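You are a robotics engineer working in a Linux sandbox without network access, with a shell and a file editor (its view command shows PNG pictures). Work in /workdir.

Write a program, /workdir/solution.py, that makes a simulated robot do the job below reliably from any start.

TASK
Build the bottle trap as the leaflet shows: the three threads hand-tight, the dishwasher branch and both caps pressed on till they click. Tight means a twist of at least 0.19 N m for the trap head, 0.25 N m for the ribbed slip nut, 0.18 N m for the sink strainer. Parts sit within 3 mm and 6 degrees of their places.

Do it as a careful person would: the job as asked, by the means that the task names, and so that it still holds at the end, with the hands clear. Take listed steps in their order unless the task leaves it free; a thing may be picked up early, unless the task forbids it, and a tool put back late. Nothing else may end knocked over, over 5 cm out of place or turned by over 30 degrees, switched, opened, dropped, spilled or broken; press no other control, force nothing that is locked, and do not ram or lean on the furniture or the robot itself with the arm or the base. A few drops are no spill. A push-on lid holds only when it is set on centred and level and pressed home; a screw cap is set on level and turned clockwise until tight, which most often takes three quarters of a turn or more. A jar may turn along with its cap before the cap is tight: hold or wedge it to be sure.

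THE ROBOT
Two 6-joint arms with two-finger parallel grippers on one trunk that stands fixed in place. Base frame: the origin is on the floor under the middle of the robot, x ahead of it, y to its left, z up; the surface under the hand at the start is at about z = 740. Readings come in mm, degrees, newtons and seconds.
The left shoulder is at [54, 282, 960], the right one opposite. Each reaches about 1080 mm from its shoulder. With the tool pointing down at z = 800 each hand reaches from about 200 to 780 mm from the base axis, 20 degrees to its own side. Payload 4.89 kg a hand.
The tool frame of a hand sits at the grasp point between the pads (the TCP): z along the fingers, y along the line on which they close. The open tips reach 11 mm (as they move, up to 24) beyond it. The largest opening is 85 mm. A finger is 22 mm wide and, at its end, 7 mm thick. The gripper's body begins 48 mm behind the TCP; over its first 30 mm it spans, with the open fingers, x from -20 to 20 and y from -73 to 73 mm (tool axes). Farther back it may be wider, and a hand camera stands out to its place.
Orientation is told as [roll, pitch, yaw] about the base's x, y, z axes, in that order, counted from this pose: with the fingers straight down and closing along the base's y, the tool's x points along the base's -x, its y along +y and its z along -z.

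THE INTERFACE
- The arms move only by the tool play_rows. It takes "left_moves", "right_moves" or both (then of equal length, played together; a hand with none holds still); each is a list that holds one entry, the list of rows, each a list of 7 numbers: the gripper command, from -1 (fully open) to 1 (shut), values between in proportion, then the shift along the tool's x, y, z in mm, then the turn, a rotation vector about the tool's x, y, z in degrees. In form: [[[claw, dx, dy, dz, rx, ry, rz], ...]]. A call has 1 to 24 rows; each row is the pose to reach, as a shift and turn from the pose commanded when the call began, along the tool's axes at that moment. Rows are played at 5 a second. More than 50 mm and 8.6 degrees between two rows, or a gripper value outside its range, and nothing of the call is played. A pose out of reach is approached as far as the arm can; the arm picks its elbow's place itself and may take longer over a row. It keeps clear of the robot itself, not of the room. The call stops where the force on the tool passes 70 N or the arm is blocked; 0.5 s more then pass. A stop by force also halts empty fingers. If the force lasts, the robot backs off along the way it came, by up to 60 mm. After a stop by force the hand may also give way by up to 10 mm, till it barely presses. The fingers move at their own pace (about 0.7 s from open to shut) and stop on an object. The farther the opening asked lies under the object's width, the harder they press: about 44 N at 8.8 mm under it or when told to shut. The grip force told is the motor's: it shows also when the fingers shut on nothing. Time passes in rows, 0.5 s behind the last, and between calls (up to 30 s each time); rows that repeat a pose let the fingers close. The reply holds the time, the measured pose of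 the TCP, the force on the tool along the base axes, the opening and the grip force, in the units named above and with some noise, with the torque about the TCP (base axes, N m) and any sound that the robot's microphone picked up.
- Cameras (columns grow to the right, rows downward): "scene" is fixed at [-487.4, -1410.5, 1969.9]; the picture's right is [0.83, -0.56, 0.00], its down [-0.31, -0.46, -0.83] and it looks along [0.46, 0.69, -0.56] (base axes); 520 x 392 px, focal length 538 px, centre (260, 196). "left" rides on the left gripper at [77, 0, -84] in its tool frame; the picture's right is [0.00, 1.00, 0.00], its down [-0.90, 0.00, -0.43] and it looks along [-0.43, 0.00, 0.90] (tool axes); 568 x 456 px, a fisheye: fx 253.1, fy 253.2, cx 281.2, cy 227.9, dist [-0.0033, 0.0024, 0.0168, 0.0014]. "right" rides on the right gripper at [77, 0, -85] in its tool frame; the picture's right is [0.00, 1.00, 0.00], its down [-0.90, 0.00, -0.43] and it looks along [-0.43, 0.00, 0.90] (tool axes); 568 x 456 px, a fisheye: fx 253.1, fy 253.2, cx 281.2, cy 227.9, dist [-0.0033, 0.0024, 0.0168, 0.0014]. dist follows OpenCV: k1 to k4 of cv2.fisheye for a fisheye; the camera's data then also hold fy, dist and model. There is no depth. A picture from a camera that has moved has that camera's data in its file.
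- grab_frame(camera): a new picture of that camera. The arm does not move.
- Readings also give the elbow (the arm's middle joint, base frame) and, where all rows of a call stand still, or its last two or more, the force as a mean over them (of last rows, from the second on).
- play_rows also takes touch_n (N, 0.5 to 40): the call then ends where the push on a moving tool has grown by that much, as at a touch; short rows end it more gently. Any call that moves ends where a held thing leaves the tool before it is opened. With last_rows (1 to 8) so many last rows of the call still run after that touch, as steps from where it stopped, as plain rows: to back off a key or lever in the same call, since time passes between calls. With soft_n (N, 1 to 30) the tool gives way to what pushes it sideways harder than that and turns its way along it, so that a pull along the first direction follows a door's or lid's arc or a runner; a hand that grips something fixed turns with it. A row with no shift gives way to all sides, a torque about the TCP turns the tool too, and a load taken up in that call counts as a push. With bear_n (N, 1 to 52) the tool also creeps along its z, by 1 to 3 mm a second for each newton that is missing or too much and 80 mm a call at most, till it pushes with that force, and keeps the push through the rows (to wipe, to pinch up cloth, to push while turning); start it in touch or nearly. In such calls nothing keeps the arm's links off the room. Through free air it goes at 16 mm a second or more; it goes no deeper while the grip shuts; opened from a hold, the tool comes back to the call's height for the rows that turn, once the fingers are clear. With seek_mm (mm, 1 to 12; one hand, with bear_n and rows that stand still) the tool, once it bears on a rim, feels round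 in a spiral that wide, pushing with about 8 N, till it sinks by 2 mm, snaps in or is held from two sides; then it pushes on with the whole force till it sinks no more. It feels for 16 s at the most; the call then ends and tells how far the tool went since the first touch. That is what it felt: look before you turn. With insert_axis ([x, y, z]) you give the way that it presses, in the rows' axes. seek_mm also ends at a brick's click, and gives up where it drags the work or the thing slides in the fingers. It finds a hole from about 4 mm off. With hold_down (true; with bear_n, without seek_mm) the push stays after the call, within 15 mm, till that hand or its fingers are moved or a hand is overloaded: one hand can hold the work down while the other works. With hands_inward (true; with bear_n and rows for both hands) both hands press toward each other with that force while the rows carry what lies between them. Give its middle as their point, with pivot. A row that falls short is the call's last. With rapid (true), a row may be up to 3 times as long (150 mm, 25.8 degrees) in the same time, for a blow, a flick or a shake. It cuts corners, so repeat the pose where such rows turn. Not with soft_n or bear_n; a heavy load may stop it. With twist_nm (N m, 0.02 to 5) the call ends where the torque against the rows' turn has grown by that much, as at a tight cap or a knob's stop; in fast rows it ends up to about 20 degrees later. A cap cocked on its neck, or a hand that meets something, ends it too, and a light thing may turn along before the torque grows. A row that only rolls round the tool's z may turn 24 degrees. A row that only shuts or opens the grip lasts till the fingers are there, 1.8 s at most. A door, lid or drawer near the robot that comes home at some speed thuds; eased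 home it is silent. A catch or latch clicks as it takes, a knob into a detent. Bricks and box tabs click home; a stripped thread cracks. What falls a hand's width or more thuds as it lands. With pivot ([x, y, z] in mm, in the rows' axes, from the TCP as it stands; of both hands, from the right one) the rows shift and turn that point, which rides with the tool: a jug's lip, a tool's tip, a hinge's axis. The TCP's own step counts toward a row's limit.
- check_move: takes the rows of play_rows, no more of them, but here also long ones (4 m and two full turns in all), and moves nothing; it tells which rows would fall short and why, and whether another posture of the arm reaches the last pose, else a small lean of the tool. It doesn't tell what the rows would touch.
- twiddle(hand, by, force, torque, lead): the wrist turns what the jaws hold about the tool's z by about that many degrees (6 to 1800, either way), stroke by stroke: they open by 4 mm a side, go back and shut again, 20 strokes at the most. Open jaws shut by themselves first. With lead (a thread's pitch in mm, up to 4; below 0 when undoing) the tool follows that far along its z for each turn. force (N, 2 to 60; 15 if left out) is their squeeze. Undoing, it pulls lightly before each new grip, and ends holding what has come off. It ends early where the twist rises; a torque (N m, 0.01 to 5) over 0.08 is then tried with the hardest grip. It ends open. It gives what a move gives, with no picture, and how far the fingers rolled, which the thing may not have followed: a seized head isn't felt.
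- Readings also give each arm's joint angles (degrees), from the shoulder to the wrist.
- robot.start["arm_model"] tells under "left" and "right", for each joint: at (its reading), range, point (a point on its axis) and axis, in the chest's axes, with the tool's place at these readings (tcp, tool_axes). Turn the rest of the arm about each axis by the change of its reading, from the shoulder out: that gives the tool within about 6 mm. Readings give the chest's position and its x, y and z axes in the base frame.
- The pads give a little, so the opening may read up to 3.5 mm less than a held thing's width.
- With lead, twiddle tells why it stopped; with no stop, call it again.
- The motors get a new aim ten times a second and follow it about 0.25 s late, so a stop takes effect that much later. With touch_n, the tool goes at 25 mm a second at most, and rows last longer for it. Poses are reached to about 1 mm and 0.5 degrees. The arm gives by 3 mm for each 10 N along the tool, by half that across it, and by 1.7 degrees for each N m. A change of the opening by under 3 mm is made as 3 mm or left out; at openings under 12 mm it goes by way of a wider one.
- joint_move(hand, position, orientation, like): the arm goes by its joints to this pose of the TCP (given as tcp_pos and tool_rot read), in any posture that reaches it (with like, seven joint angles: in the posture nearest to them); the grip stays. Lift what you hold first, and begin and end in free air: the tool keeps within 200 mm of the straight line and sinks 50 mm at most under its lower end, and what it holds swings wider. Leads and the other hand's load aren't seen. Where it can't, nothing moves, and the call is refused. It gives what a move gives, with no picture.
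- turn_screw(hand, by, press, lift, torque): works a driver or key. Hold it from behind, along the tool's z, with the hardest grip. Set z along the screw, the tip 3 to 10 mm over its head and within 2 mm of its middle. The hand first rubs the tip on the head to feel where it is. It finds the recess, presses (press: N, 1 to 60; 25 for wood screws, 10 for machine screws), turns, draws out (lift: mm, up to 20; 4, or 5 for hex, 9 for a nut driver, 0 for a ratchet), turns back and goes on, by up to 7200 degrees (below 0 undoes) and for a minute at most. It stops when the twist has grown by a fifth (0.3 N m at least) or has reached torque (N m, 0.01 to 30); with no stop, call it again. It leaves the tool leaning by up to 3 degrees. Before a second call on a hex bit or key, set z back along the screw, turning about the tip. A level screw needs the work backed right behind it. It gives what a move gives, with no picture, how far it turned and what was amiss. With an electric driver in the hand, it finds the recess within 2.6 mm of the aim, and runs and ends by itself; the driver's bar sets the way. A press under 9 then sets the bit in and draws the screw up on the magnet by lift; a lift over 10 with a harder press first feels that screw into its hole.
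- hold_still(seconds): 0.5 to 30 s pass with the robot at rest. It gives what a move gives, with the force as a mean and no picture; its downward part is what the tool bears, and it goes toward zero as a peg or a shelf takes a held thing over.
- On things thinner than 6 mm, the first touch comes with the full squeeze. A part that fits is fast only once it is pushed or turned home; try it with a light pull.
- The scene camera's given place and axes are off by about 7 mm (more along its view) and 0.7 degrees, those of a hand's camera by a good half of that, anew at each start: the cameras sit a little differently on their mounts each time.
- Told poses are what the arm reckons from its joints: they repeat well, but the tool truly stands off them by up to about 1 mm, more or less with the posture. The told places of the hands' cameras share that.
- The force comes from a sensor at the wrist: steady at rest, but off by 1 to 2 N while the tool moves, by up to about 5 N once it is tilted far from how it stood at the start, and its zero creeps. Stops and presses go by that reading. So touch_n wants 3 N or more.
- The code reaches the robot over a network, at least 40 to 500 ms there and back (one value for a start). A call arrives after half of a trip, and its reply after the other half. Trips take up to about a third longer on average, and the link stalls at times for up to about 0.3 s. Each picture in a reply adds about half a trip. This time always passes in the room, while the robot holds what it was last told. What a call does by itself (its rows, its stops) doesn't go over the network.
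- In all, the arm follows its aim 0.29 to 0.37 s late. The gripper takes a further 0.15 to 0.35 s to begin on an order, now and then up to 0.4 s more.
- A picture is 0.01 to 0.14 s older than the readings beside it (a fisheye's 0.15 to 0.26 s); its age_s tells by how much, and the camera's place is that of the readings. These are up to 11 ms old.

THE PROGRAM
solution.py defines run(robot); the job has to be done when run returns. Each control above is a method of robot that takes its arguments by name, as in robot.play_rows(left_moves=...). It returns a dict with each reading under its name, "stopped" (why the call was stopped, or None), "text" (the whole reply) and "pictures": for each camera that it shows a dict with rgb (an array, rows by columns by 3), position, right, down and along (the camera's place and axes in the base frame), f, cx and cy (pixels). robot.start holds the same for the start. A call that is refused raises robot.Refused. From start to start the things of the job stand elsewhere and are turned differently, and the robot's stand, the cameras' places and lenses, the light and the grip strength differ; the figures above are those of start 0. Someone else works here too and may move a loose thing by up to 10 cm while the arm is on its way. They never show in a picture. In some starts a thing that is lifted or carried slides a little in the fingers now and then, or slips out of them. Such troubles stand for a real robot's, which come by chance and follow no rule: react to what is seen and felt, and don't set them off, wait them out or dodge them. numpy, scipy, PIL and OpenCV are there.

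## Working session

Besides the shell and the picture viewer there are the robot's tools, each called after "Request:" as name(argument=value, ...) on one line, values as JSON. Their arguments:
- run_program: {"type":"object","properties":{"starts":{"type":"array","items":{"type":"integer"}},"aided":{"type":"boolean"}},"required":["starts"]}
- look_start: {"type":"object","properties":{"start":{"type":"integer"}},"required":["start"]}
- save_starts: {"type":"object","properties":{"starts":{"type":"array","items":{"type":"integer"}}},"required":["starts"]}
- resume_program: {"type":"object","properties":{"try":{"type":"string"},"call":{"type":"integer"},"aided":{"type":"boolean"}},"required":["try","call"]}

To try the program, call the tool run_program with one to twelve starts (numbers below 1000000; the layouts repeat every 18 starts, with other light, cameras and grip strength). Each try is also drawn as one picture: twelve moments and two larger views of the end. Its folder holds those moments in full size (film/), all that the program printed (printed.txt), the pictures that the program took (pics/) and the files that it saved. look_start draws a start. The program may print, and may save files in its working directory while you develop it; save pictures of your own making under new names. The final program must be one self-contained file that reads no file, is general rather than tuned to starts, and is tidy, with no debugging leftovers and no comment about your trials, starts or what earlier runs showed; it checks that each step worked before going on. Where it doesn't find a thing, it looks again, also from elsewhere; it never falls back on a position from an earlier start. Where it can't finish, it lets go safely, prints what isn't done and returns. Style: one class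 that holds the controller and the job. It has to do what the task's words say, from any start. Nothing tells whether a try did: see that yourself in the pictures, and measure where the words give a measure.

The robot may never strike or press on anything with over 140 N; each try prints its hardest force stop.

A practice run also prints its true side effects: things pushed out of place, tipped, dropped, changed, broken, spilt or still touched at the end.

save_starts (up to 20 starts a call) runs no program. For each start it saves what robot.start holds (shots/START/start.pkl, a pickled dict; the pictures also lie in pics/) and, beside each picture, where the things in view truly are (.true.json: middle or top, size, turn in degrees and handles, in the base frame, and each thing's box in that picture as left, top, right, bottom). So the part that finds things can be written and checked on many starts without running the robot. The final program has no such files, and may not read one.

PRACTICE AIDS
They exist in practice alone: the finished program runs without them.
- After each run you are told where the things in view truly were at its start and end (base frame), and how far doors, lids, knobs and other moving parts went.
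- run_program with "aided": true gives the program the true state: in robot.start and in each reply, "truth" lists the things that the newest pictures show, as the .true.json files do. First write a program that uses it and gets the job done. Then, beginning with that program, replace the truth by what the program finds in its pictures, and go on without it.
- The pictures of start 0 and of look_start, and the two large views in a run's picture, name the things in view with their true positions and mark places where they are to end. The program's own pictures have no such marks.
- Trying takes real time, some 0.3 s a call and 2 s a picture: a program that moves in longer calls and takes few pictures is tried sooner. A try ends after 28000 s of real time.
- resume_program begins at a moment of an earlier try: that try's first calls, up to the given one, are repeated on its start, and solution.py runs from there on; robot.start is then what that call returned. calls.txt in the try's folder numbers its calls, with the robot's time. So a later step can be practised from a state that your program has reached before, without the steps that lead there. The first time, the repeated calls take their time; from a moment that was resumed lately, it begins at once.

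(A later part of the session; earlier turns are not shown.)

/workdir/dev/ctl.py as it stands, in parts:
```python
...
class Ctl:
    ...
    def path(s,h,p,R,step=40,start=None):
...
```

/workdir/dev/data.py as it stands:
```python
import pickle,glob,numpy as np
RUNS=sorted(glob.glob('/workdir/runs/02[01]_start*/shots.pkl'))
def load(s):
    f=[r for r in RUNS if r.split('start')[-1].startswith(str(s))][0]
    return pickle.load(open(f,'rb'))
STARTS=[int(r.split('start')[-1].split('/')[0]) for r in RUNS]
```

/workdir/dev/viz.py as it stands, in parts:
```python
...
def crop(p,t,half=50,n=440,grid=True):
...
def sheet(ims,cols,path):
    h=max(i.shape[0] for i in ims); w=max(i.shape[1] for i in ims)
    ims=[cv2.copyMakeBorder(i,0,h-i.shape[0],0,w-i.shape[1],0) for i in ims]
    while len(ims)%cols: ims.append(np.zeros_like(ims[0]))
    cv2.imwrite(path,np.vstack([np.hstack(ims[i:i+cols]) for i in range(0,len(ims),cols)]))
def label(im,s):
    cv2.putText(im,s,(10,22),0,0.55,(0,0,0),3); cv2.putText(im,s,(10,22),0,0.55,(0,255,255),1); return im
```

```bash
cd /workdir/dev/src; cat > 1_model.py <<'EOF'
"""Builds the bottle trap on its stand, with two arms and their hand cameras.

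Lengths are in mm, angles in degrees, forces in N. A pose is a position p and a rotation matrix R in the base frame.
Every part is modelled as a few rods (cylinders, some with a bore), with the origin in the middle of its lower end.
Parts are found by colour and shape; their poses come from fitting the rods' outlines to the edges in the pictures.
"""
from types import SimpleNamespace as Record

import cv2
import numpy as np
from scipy.ndimage import maximum_filter
from scipy.spatial.transform import Rotation

AHEAD, LEFT, UP = np.eye(3)
TABLE, BOARD = 740.0, 752.0             # heights of the table top and of the board on it
CAMERA = np.array([77.0, 0.0, -84.0])   # a hand camera's place in its tool frame
ROLL_LIMIT = 165                        # of the last wrist joint
SIDES = {"left": 1, "right": -1}


def unit(v):
    return v / (np.linalg.norm(v, axis=-1, keepdims=True) + 1e-12)


def turn(axis, degrees=1):
    return Rotation.from_rotvec(np.asarray(axis, float) * degrees, degrees=True).as_matrix()


def rotvec(R):
    return Rotation.from_matrix(R).as_rotvec(degrees=True)


def heading(degrees):
    return np.array([np.cos(np.radians(degrees)), np.sin(np.radians(degrees)), 0])


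def bearing(v):
    return np.degrees(np.arctan2(v[1], v[0]))


def wrap(degrees):
    return (degrees + 180) % 360 - 180


def angle(a, b):
    return np.degrees(np.arctan2(np.linalg.norm(np.cross(a, b)), a @ b))


def swing(a, b):
    """The shortest rotation from direction a to direction b."""
    return turn(unit(np.cross(a, b)), angle(a, b))


def tilt(R):
    return angle(R[:, 2], UP)


def apart(a, b):
    """Distance as seen from above."""
    return np.linalg.norm((a - b)[..., :2], axis=-1)


def at_height(p, z):
    return np.array([p[0], p[1], z])


def down(yaw, lean=0):
    """Tool axes with the fingers down, then leaning toward the heading yaw."""
    return turn(UP, yaw) @ turn(LEFT, -lean) @ np.diag([-1.0, 1, -1])


def tip(gap):
    """How far the fingertips reach beyond the TCP at this opening."""
    return np.sqrt(57.15 ** 2 - (gap / 2 - 5) ** 2) - 32.3


def post(radius, z0, z1, bore=0, x=0, y=0):
    return [x, y, z0, x, y, z1, radius, bore]


def pipe(radius, x0, x1, z, bore=0):
    return [x0, 0, z, x1, 0, z, radius, bore]


def placed(rods, p, R):
    return np.c_[rods[:, :3] @ R.T + p, rods[:, 3:6] @ R.T + p, rods[:, 6:]]


def middle(rods):
    return rods[:, :6].reshape(-1, 3).mean(0)


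def rims(rods, inner=False):
    """For each rod, 16 points round its first end and 16 round its second."""
    axis = unit(rods[:, 3:6] - rods[:, :3])
    u = unit(np.cross(axis, [0.31, 0.53, 0.79]))
    w = np.linspace(0, 2 * np.pi, 16, endpoint=False)[:, None, None]
    ring = (rods[:, 6 + inner, None] * (np.cos(w) * u + np.sin(w) * np.cross(axis, u))).swapaxes(0, 1)
    return np.concatenate([rods[:, None, :3] + ring, rods[:, None, 3:6] + ring], 1)


def lowest(rods):
    return rims(rods)[..., 2].min()


def skin(rods):
    """Points on the rods' surfaces, about 8 mm apart."""
    return np.vstack([np.linspace(ring[:16], ring[16:], 2 + int(np.linalg.norm(ring[0] - ring[16]) / 8)).reshape(-1, 3)
                      for ring in rims(rods)])


def distance(points, rods):
    """From each point to the nearest rod, negative inside."""
    span = rods[:, 3:6] - rods[:, :3]
    offset = points[:, None] - rods[:, :3] - span / 2
    along = (offset * unit(span)).sum(2)
    a = abs(along) - np.linalg.norm(span, axis=1) / 2
    r = np.sqrt(np.maximum((offset ** 2).sum(2) - along ** 2, 0)) - rods[:, 6]
    return (np.hypot(np.maximum(a, 0), np.maximum(r, 0)) + np.minimum(np.maximum(a, r), 0)).min(1)


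def hidden(points, eye, rods):
    """Which points the rods' walls hide from the eye."""
    length = np.linalg.norm(rods[:, 3:6] - rods[:, :3], axis=1)
    axis = unit(rods[:, 3:6] - rods[:, :3])
    origin, ray = points[:, None] - rods[:, :3], unit(eye - points)[:, None]
    oz, dz = (origin * axis).sum(2), (ray * axis).sum(2) + 1e-9
    a, b, c = 1 - dz ** 2 + 1e-9, (origin * ray).sum(2) - oz * dz, (origin ** 2).sum(2) - oz ** 2
    root = np.sqrt(np.maximum(b * b - a * (c - np.maximum(rods[:, 6] - 0.15, 0) ** 2), 0))
    t0, t1 = (0.05 - oz) / dz, (length - 0.05 - oz) / dz
    enter = np.maximum(np.maximum((-b - root) / a, np.minimum(t0, t1)), 0.1)
    leave = np.minimum((-b + root) / a, np.maximum(t0, t1))
    widest = np.maximum(*(a * t * t + 2 * b * t + c for t in (enter, leave)))
    return ((enter < leave) & (widest > (rods[:, 7] + 0.15) ** 2)).any(1)


def outline(rods, eye):
    """Points and their tangents on the rods' rims and on their contours as the eye sees them."""
    points, tangents = [], []
    for rod in rods:
        a, b, radius, bore = rod[:3], rod[3:6], rod[6], rod[7]
        axis = unit(b - a)
        side = unit(np.cross(axis, eye - a) + 1e-9)
        front = np.cross(side, axis)
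        for centre, r in ((a, radius), (b, radius), (b if (eye - (a + b) / 2) @ axis > 0 else a, bore)):
            if r:
                w = np.linspace(0, 2 * np.pi, int(16 + 2 * r), endpoint=False)[:, None]
                points.append(centre + r * (np.cos(w) * front + np.sin(w) * side))
                tangents.append(np.cos(w) * side - np.sin(w) * front)
        k, n = radius / max((eye - a) @ front, 1e-6), int(np.linalg.norm(b - a) / 3)
        if k < 1 and n:
            for sign in (-1, 1) if radius else (1,):
                across = radius * (k * front + sign * np.sqrt(1 - k * k) * side)
                points.append(a + across + (b - a) * (np.arange(n)[:, None] + 0.5) / n)
                tangents.append(np.tile(axis, (n, 1)))
    return np.vstack(points), np.vstack(tangents)


def finger_corners(gap):
    """Corners of the pads, the links and the palm in the tool frame, as the hand's own camera sees them."""
    h, t = gap / 2, tip(gap)
    pads = [[[x, s * y, z] for x in (-11, 11) for y, z in ((h, t), (h + 7, t), (h, t - 38), (h + 14, t - 38))]
            for s in (-1, 1)]
    links = [[[x, s * y, z] for x in (-20, 20) for y, z in ((h, t - 36), (h + 16, t - 36), (4, -75), (h / 3 + 58, -62))]
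             for s in (-1, 1)]
    return np.array(pads + links + [[[x, y, z] for x in (-38, 38) for y in (-45, 45) for z in (-70, -90)]], float)


def hand_points(gap):
    """Points on the surface of the gripper, its camera and the wrist, in the tool frame."""
    h, t = gap / 2, tip(gap)
    pads = [[x, s * y, t - z] for s in (-1, 1) for x in (-11, 0, 11) for z in (0, 12, 24, 36)
            for y in (h, h + 7 + z / 5)]
    links = [[x, s * y, z] for s in (-1, 1) for x in (-20, 0, 20)
             for y, z in ((h, t - 38), (h + 16, t - 38), (h * 2 / 3 + 37, -40), (h / 3 + 58, -62), (h / 2, -45), (0, -48))]
    body = [[x, y, z] for z in (-72, -95, -120) for x, y in ((-57, -20), (-57, 20), (-38, -45), (-38, 45), (0, -45), (0, 45),
                                                             (38, -45), (38, 45), (-57, 0), (45, 0))]
    camera = [[x, y, z] for x in (62, 84, 105) for y in (-15, 15) for z in (-76, -97, -118)]
    wrist = [42 * heading(w) + z * UP for w in range(0, 360, 45) for z in range(-140, -291, -30)]
    return np.array(pads + links + body + camera + wrist, float)


def paint(image, shapes, value):
    for points in shapes:
        cv2.fillConvexPoly(image, cv2.convexHull((points * 8).round().astype(np.int32)), value, shift=3)


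EOF
```

```text
(no output)
```

```bash
cd /workdir; cat > /tmp/v.py <<'EOF'
import sys; sys.path.insert(0,'/workdir/dev')
from data import *; from viz import *
S=load(108); print([(p['hand'],p['tag'],np.round(p['tcp']).tolist()) for p in S])
V=[p for p in S if p['tag'] in('survey','calib')]
sheet([p['rgb'][...,::-1] for p in V[:6]],3,'/tmp/a.png')
EOF
python3 /tmp/v.py; cat shots/0/pics/000_left.true.json | head -c 1500
```

```text
[('left', 'survey', [580.0, 480.0, 1010.0]), ('left', 'survey', [580.0, 250.0, 1010.0]), ('left', 'calib', [585.0, 150.0, 981.0]), ('left', 'calib', [585.0, 150.0, 980.0]), ('left', 'calib', [585.0, 150.0, 980.0]), ('left', 'hover catch cup', [527.0, 309.0, 938.0]), ('left', 'pre catch cup', [507.0, 309.0, 863.0]), ('left', 'hover bowl seal', [465.0, 400.0, 886.0]), ('left', 'pre bowl seal', [445.0, 400.0, 818.0]), ('left', 'hover trap head', [556.0, 435.0, 935.0]), ('left', 'pre trap head', [536.0, 435.0, 860.0]), ('left', 'hover vent float', [705.0, 401.0, 896.0]), ('left', 'pre vent float', [686.0, 401.0, 821.0]), ('left', 'hover vent cap', [651.0, 344.0, 898.0]), ('left', 'pre vent cap', [631.0, 344.0, 823.0]), ('right', 'survey', [580.0, -180.0, 1010.0]), ('right', 'survey', [580.0, 50.0, 1010.0]), ('right', 'calib', [585.0, 149.0, 980.0]), ('right', 'calib', [585.0, 149.0, 980.0]), ('right', 'calib', [585.0, 149.0, 980.0]), ('right', 'hover dip tube', [560.0, -320.0, 905.0]), ('right', 'pre dip tube', [540.0, -320.0, 829.0]), ('right', 'hover slip washer', [456.0, 10.0, 889.0]), ('right', 'pre slip washer', [436.0, 10.0, 813.0]), ('right', 'hover ribbed slip nut', [437.0, -65.0, 894.0]), ('right', 'pre ribbed slip nut', [417.0, -65.0, 819.0]), ('right', 'hover dishwasher branch', [551.0, -16.0, 926.0]), ('right', 'pre dishwasher branch',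 [531.0, -16.0, 851.0]), ('right', 'hover spigot cap', [449.0, -216.0, 880.0]), ('right', 'pre spigot cap', [429.0, -215.0, 806.0]), ('right', 'hover strainer gasket', [555.0, -150.0, 887.0]), ('right', 'pre strainer gasket', [535.0, -150.0, 812.0]), ('right', 'hover sink strainer', [655.0, 10.0, 912.0]), ('right', 'pre sink strainer', [635.0, 10.0, 837.0]), ('right', 'hover strainer insert', [626.0, -58.0, 909.0]), ('right', 'pre strainer insert', [606.0, -58.0, 834.0])]
{"time_s": 0.0, "things": [{"name": "catch cup", "centre": [507.0, 309.0, 785.0], "size": [42.0, 42.0, 66.0], "yaw": 24.0, "tilt": 0, "foot_top_z": [752.0, 818.0], "box": [295, 114, 331, 147]}, {"name": "bowl seal", "centre": [445.0, 400.0, 763.0], "size": [50.0, 50.0, 6.0], "yaw": -90.0, "tilt": 0, "foot_top_z": [760.0, 766.0], "box": [353, 75, 389, 111]}, {"name": "vent float", "centre": [685.0, 401.0, 764.0], "size": [15.0, 15.0, 24.0], "yaw": 49.0, "tilt": 0, "foot_top_z": [752.0, 776.0], "box": [352, 229, 364, 243]}, {"name": "dip tube", "centre": [540.0, -320.0, 756.0], "size": [32.0, 32.0, 165.0], "yaw": -180.0, "tilt": 90, "foot_top_z": [737.0, 775.0], "box": [2, 161, 52, 186]}, {"name": "slip washer", "centre": [435.0, 10.0, 764.0], "size": [41.0, 41.0, 8.0], "yaw": -90.0, "tilt": 0, "foot_top_z": [760.0, 768.0], "box": [110, 81, 139, 112]}, {"name": "strainer gasket", "centre": [535.0, -150.0, 763.0], "size": [48.0, 48.0, 7.0], "yaw": -90.0, "tilt": 0, "foot_top_z": [760.0, 767.0], "box": [57, 150, 79, 178]}, {"name": "strainer insert", "centre": [606.0, -58.0, 770.0], "size": [41.0, 41.0, 37.0], "yaw": 10.0, "tilt": 0, "foot_top_z": [752.0, 789.0], "box": [97, 183, 120, 207]}, {"name": "trap head", "centre": [536.0, 435.0, 775.0], "size": [121.0, 58.0, 74.0], "yaw": 105.0, "tilt": 96, "foot_top_z":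 [734.0, 815.0], "box": [350, 127, 429, 187]}, {"name": "vent cap", "centre": [631.0, 344.0, 765.0], "size": [31.0, 31.0, 26.0], "yaw": -127.0, "tilt": 0, "foot_top_z": [
```

View /tmp/a.png

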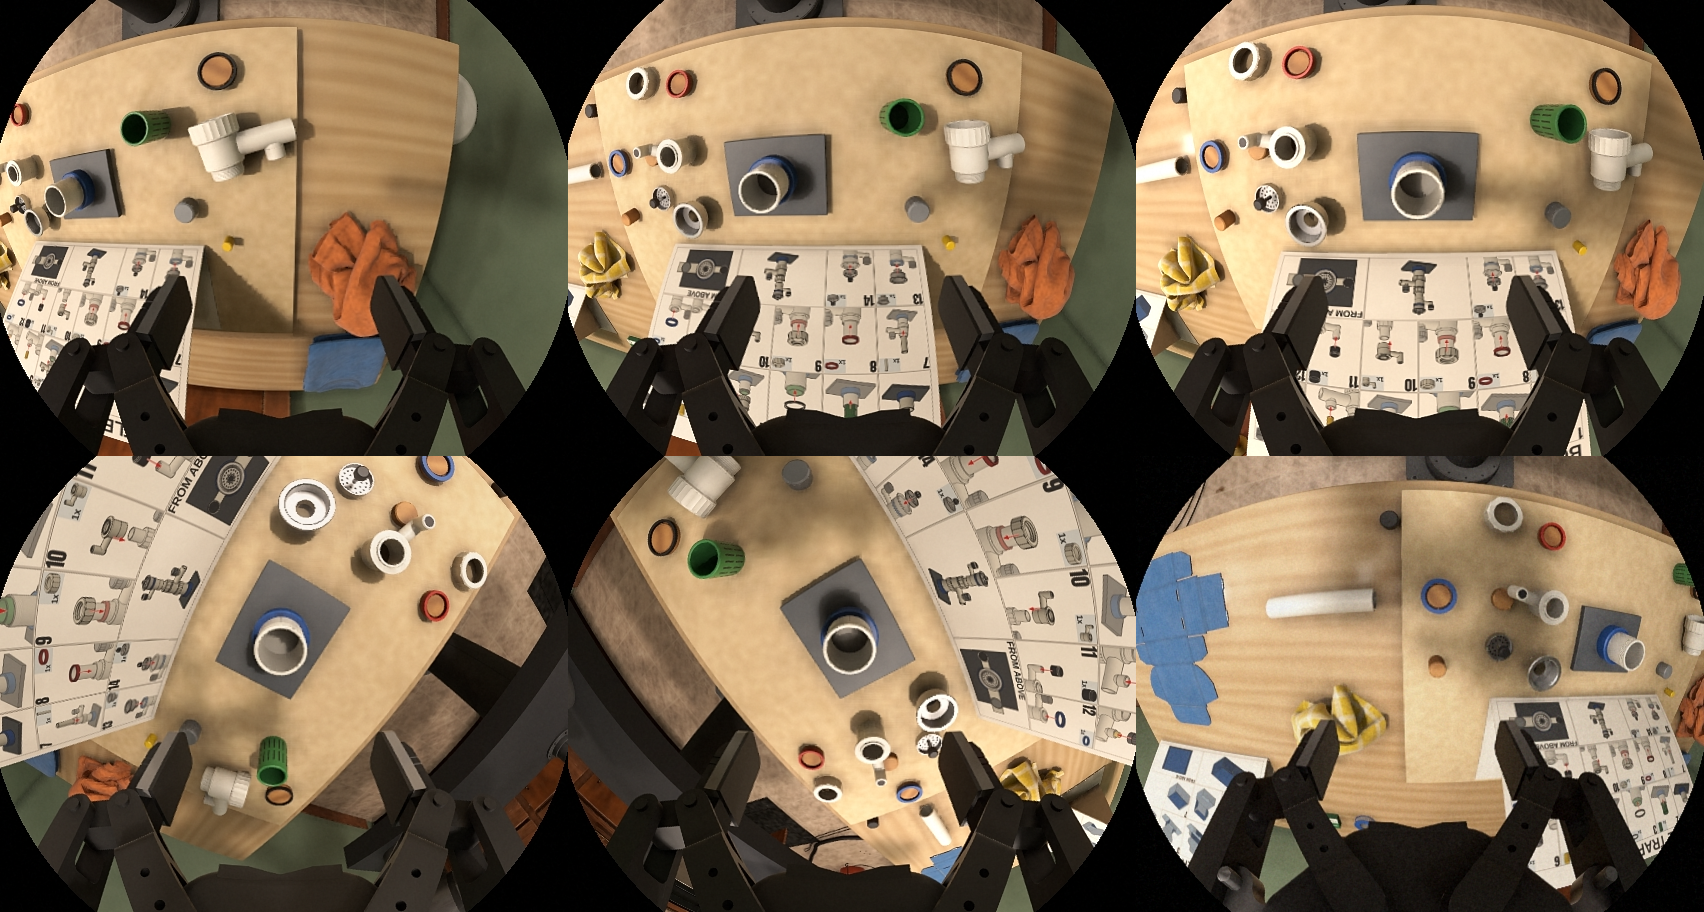

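```bash
cd /workdir/dev/src; cat > 2_parts.py <<'EOF'
# Colours as ranges of log brightness, red over green and blue over both, all relative to the wooden board.
COLOURS = {
    "pale": [(-9, 9), (-0.27, 0.12), (0.055, 0.6)],
    "grey": [(-9, 0.15), (-0.27, 0.12), (0.06, 0.6)],
    "dark": [(-9, 0), (-0.27, 0.17), (0.06, 0.7)],
    "black": [(-9, -0.65), (-0.2, 0.3), (-0.2, 9)],
    "green": [(-9, 9), (-9, -0.22), (-9, 0.4)],
    "yellow": [(-9, 9), (-9, 0.25), (-9, -0.35)],
    "red": [(-9, 9), (0.35, 9), (-0.55, 9)],
    "blue": [(-9, 9), (-9, 9), (0.45, 9)],
}

# The fixture, from the foot of the stand: its bowl, the edges of its plate, the pegs for the rings, the leaflet.
BOWL = [post(32, 12, 32), post(25, 32, 78, 21.5)]
PLATE = [(-55, -70, 12), (55, -70, 12), (55, 70, 12), (-55, 70, 12)]
PEGS = [post(17, 0, 12, x=x, y=y) for x, y in ((-140, 250), (-150, -140), (-50, -300))] + \
       [post(13, 0, 31, x=x, y=y) for x, y in ((-50, -210), (50, -300))]
LEAFLET = [(105, -213, 0), (105, 213, 0), (302, 213, 267), (302, -213, 267)]
OFF_TABLE = [(-215, -900, -12), (-215, 900, -12), (-700, 900, -12), (-700, -900, -12)]

# The parts in the leaflet's order.
#   rests    (tilt, roll) in which it may lie, besides upright
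#   grip     height of the fingertips on it when it is taken from above, its width there, and the squeeze under that
#   host     the part that shows where its seat is, and the seat's distance from the host's axis
#   heights  of its lower end over the board: where it first can touch the trap, where it bears, where it is home
#   way      how it is put on;  aim: the direction of its side pipe, from the stand's;  twist: to tighten it with
LYING = [(90, 0)]
PARTS = {
    "catch cup": dict(
        hand="left", colour="green", rods=[post(20.8, 0, 66, 17.6)], rests=LYING,
        grip=(58, 41.6, 3.5), host=("stand", 0), heights=(78, 22, 22), way="set"),
    "bowl seal": dict(
        hand="left", colour="black", rods=[post(24.9, 0, 6.2, 21.4)], rests=[],
        grip=(-5, 49.8, 0.47), host=("stand", 0), heights=(88, 78, 78), way="soft"),
    "trap head": dict(
        hand="left", colour="pale", rests=[(96, 83), (96, -83), (113, 87), (113, -87)],
        rods=[post(29, 0, 24, 25.4), post(25.4, 24, 58), post(20.4, 58, 74, 16.4), pipe(14, 20, 92, 41, 11),
              post(11.7, 50, 70, 8.3, x=64)],
        grip=(60, 40.8, 10), host=("stand", 0), heights=(88, 74, 68), way="screw", aim=-90, twist=0.36),
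    "vent float": dict(
        hand="left", colour="yellow", rods=[post(7.4, 0, 22.7), post(6.2, 22.7, 24)], rests=LYING,
        grip=(17, 14.8, 4), host=("trap head", 64), heights=(138, 123, 123), way="set"),
    "vent cap": dict(
        hand="left", colour="grey", rods=[post(15.4, 0, 24.5, 12.6), post(14, 24.5, 26)], rests=LYING,
        grip=(13, 30.8, 10), host=("trap head", 64), heights=(147, 129.7, 128), way="press"),
    "dip tube": dict(
        hand="right", colour="pale", rods=[post(16, 0, 165, 13)], rests=LYING,
        grip=(145, 32, 8), host=("trap head", 0), heights=(142, 25, 25), way="set"),
    "slip washer": dict(
        hand="right", colour="red", rods=[post(20.2, 0, 8, 16.3)], rests=[],
        grip=(-1, 40.4, 4), host=("dip tube", 0), heights=(190, 142, 142), way="set"),
    "ribbed slip nut": dict(
        hand="right", colour="pale", rods=[post(24.3, 0, 22, 16.3)], rests=LYING,
        grip=(4, 48.6, 10), host=("dip tube", 0), heights=(190, 139, 133), way="screw", twist=0.34),
    "dishwasher branch": dict(
        hand="right", colour="pale", rests=[(86, 100), (86, -100)],
        rods=[post(20, 0, 40.5), post(23.9, 40.5, 44.3), post(16.5, 44.3, 47.3, 14), pipe(8.5, 18, 56, 30),
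              post(8.5, 30, 54, 5.8, x=56)],
        grip=(39.5, 47.8, 10), host=("dip tube", 0), heights=(190, 173.2, 172), way="press", aim=90),
    "spigot cap": dict(
        hand="right", colour="dark", rods=[post(12.4, 0, 19, 9.3), post(11.5, 19, 20)], rests=LYING,
        grip=(9, 24.8, 10), host=("dishwasher branch", 56), heights=(226, 212, 210), way="press"),
    "strainer gasket": dict(
        hand="right", colour="blue", rods=[post(23.9, 0, 7, 17.6)], rests=[],
        grip=(-3, 47.8, 0.47), host=("dishwasher branch", 0), heights=(219, 216, 216), way="soft"),
    "sink strainer": dict(
        hand="right", colour="pale", rests=[(77, 0)],
        rods=[post(13.5, 0, 16), post(24, 16, 19, 10.5), post(24, 19, 38, 22.8), post(28.9, 38, 40, 22.8)],
        grip=(31, 57.8, 10), host=("dishwasher branch", 0), heights=(223, 213, 207), way="screw", twist=0.27),
    "strainer insert": dict(
        hand="right", colour="pale", rods=[post(20.4, 0, 13.5, 19), post(3, 2, 27), post(8, 27, 36.5)], rests=[(115, 0)],
        grip=(27.5, 16, 4), host=("sink strainer", 0), heights=(247, 226, 226), way="set"),
}
PARTS["sink strainer"]["rests"].append((180, 0))

# The most distinct things are looked for first, so that they are not taken for others.
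SEARCH_ORDER = ["catch cup", "bowl seal", "vent float", "slip washer", "strainer gasket", "trap head", "dishwasher branch",
                "sink strainer", "ribbed slip nut", "dip tube", "strainer insert", "vent cap", "spigot cap"]


EOF
sed -i 's/rests=\[(77, 0)\],/rests=[(77, 0), (180, 0)],/; /^PARTS\["sink strainer"\]/d' 2_parts.py
cat > 3_motion.py <<'EOF'
class TrapBuilder:
    """The controller of both arms and the job. A step that goes wrong raises RuntimeError and is tried again."""

    def __init__(self, robot):
        self.robot, self.now = robot, robot.start
        self.arms = {hand: self.arm_geometry(robot.start["arm_model"][hand]) for hand in SIDES}
        self.aim = {hand: self.pose(hand) for hand in SIDES}    # the poses commanded
        self.gap = dict.fromkeys(SIDES, 85.0)                   # the openings commanded
        self.held = dict.fromkeys(SIDES)                        # the part in the hand and its pose in the tool frame
        self.mount = {hand: np.zeros(6) for hand in SIDES}      # corrections to the cameras' places and axes
        self.wood = {}                                          # the board's colour in each camera
        self.sounds = ""
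        self.parts = {name: Record(**{"aim": None, **spec, "rods": np.array(spec["rods"], float)},
                                   name=name, p=None, R=None, on=False, done=False) for name, spec in PARTS.items()}
        self.stand = Record(name="stand", colour="pale", rests=[], aim=None, p=None, R=np.eye(3),
                            rods=np.array(BOWL + [[*PLATE[i - 1], *PLATE[i], 0, 0] for i in range(4)], float))

    # ---------------------------------------------------------------- moving

    def arm_geometry(self, model):
        point, normal = np.array(model["point"]), np.array(model["axis"][1])
        upper, fore = (np.linalg.norm(np.cross(normal, point[b] - point[a])) for a, b in ((1, 3), (3, 4)))
        return Record(base=point[0] + self.now["chest position"], offset=abs((point[5] - point[0]) @ normal),
                      upper=upper, fore=fore, wrist=abs((point[6] - point[5]) @ model["axis"][5]),
                      tool=abs((model["tcp"] - point[5]) @ model["axis"][6]), range=np.delete(model["range"], 2, 0))

    def pose(self, hand):
        R = Rotation.from_euler("xyz", self.now[hand + "_tool_rot"], degrees=True).as_matrix()
        return np.array(self.now[hand + "_tcp_pos"]), R @ down(0)

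    def force(self, hand):
        return np.array(self.now[hand + "_ft_force"])

    def wrist_roll(self, hand):
        """The last joint's angle, growing with a clockwise turn of the tool."""
        return -SIDES[hand] * self.now[hand + "_joint angles"][6]

    def joints(self, hand, p, R):
        """The arm's joint angles at a pose, in the posture it works in; None if out of reach."""
        arm, side = self.arms[hand], SIDES[hand]
        wrist = p - arm.tool * R[:, 2] - arm.base
        if np.hypot(*wrist[:2]) < arm.offset + 100:
            return None
        pan = bearing(wrist) + side * np.degrees(np.arcsin(arm.offset / np.hypot(*wrist[:2])))
        out, normal = heading(pan), heading(pan + 90)
        link = unit(np.cross(R[:, 2], normal))
        end = wrist - arm.wrist * link
        cosine = ((end @ out) ** 2 + end[2] ** 2 - arm.upper ** 2 - arm.fore ** 2) / (2 * arm.upper * arm.fore)
        if abs(cosine) > 0.99:
            return None
        elbow = np.arccos(cosine)
        shoulder = np.arctan2(end @ out, end[2]) - np.arctan2(arm.fore * np.sin(elbow), arm.upper + arm.fore * cosine)
        roll = np.arctan2(R[:, 0] @ np.cross(link, R[:, 2]), -R[:, 0] @ link)
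        q = np.array([-side * pan, *np.degrees([shoulder, elbow, shoulder + elbow + np.arctan2(link[2], link @ out),
                                                np.arccos(-side * (R[:, 2] @ normal)), -side * roll])])
        return q if (q > arm.range[:, 0] + 1).all() and (q < arm.range[:, 1] - 1).all() and q[4] > 15 else None

    def reachable(self, hand, *poses):
        """Whether the arm gets to all these poses with some roll of the wrist to spare."""
        return all(q is not None and abs(q[5]) < ROLL_LIMIT for q in (self.joints(hand, *pose) for pose in poses))

    def path(self, hand, start, goal, step=40):
        """Poses along the straight way, eased at both ends and rolling the way the wrist can; None if there is none."""
        (p0, R0), (p, R) = start, goal
        lean = rotvec(swing(R0[:, 2], R[:, 2]))
        short = rotvec((turn(lean) @ R0).T @ R)[2]
        for roll in (short, short - 360 * np.sign(short)):
            n = int(np.ceil(1.3 * max(0.1, np.linalg.norm(p - p0) / step, np.linalg.norm([*lean, roll]) / 8.4)))
            share = np.arange(n + 1) / n
            poses = [(p0 + (p - p0) * u, turn(lean, u) @ R0 @ turn(UP, roll * u))
                     for u in share - 0.3 * np.sin(2 * np.pi * share) / (2 * np.pi)]
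            q = [self.joints(hand, *pose) for pose in poses]
            if all(x is not None for x in q) and abs(np.diff(q, axis=0)).max() < 60:
                return poses[1:]
        return None

    def play(self, hand, poses, **options):
        """Plays up to 24 poses as one call. Returns why it stopped early, or None."""
        p0, R0 = self.aim[hand]
        claw = float(np.clip(1 - 2 * self.gap[hand] / 85, -1, 1))
        rows = [[claw, *(R0.T @ (p - p0)).tolist(), *rotvec(R0.T @ R).tolist()] for p, R in poses]
        self.now = self.robot.play_rows(**{hand + "_moves": [rows]}, **options)
        self.sounds += self.now["text"].partition("heard")[2]
        stopped, (p, R), (q, Q) = self.now["stopped"], poses[-1], self.pose(hand)
        if stopped:
            self.aim = {each: self.pose(each) for each in SIDES}
            if "held thing" in stopped:
                raise RuntimeError("it slipped out of the fingers")
        elif "bear_n" in options:
            self.aim[hand] = p + R[:, 2] * ((q - 0.5 * self.force(hand) - p) @ R[:, 2]), R
        elif options or np.linalg.norm(self.force(hand)) > 3:
            self.aim[hand] = p, R
        else:
            trust = 1 if np.linalg.norm(q - p) > 1.5 else 0.25 * (np.linalg.norm(p - p0) > 3)
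            self.aim[hand] = p + trust * (q - p), R @ turn(rotvec(R.T @ Q), trust)
        return stopped

    def follow(self, hand, poses, **options):
        for i in range(0, len(poses), 20):
            stopped = self.play(hand, poses[i:i + 20], **options)
            if stopped and not options:
                raise RuntimeError("the arm was stopped: " + stopped)
            if stopped:
                return stopped
        return None

    def go(self, hand, p, R=None, step=40, **options):
        """Moves in a straight line, in rows of at most step mm, and comes to rest."""
        poses = self.path(hand, self.aim[hand], (p, self.aim[hand][1] if R is None else R), step)
        if poses is None:
            raise RuntimeError("a place is out of reach")
        return self.follow(hand, poses + poses[-1:], **options)

    def shift(self, hand, by, step=40, **options):
        return self.go(hand, self.aim[hand][0] + by, None, step, **options)

    def stay(self, hand, rows=2, **options):
        return self.play(hand, [self.aim[hand]] * rows, **options)

    def roll(self, hand, degrees, rate, **options):
        """Turns clockwise about the tool's axis, by at most rate degrees a row."""
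        (p, R), n = self.aim[hand], int(np.ceil(abs(degrees) / rate))
        poses = [(p, R @ turn(UP, degrees * (i + 1) / n)) for i in range(n)]
        rows = min(24, int(175 / rate))
        for i in range(0, n, rows):
            stopped = self.play(hand, [(self.aim[hand][0], Q) for _, Q in poses[i:i + rows]], **options)
            if stopped:
                return stopped
        return None

    def grip(self, hand, gap):
        self.gap[hand] = min(gap, 85)
        self.stay(hand)
        return self.now[hand + "_finger_gap"]

EOF
cd /workdir; python3 - <<'EOF'
import json,glob
for s in range(18):
    T={}
    for f in glob.glob(f'shots/{s}/pics/*.true.json'):
        for t in json.load(open(f))['things']: T[t['name']]=t
    S=T['trap bowl stand']; print(s,S['centre'],S['yaw'],'|',*[f"{n.split()[-1]}:{t['tilt']}" for n,t in T.items() if t['tilt']>3 and n!='leaflet'])
EOF
grep -h "heard" runs/01[5-9]*/log.txt | head -3
```

```text
83 press 880.2 p=629.3,-64.2,916.8 r=-0.2,0,85 F=0,-0.8,9.7 Mz=0.01 g=30.8/36.4 heard: snap
165 press 923.6 p=635.1,0.3,983.3 r=0.2,0.4,-90.2 F=-0.5,0.1,19.3 Mz=0.02 g=48.1/36.3 heard: snap
81 lowered, base z 879.7 p=627.3,-62.4,917.7 r=0.1,0.1,78 F=-0.2,-0.2,-1.7 Mz=0.02 g=30.8/33.8 heard: snap stopped in row 6 (left hand): touchTraceback (most recent call last):
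  File "<stdin>", line 6, in <module>
KeyError: 'tilt'
```

```bash
cd /workdir; python3 - <<'EOF'
import json,glob
for s in range(18):
    T={}
    for f in glob.glob(f'shots/{s}/pics/*.true.json'):
        for t in json.load(open(f))['things']: T[t['name']]=t
    S=T['trap bowl stand']; print(s,S['centre'],S['yaw'],'|',*[f"{n.split()[-2][:4]}{n.split()[-1][:4]}:{t['tilt']}" for n,t in T.items() if t.get('tilt',0)>3 and ' ' in n], '| lf',[round(a-b) for a,b in zip(T['leaflet']['centre'],S['centre'])])
EOF
cat > /tmp/v.py <<'EOF'
import sys; sys.path.insert(0,'/workdir/dev')
from data import *; from viz import *
ims=[]
for s in (108,113,115,110):
  S=load(s)
  for p in S:
    n=p['tag'][4:]
    if p['tag'].startswith('pre') and n in('bowl seal','strainer gasket','vent cap','spigot cap','strainer insert','trap head'):
        ims.append(label(crop(p,p['T'][n]['centre'],60 if n=='trap head' else 35,280,False)[0],f"{s} {n} {p['T'][n]['tilt']}"))
sheet(ims,6,'/tmp/a.png')
EOF
python3 /tmp/v.py
```

```text
0 [585.0, 150.0, 791.0] -90.0 | diptube:90 traphead:96 | lf [204, 0, 94]
1 [635.0, 100.0, 791.0] -90.0 | traphead:95 | lf [204, 0, 94]Traceback (most recent call last):
  File "<stdin>", line 6, in <module>
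KeyError: 'leaflet'
```

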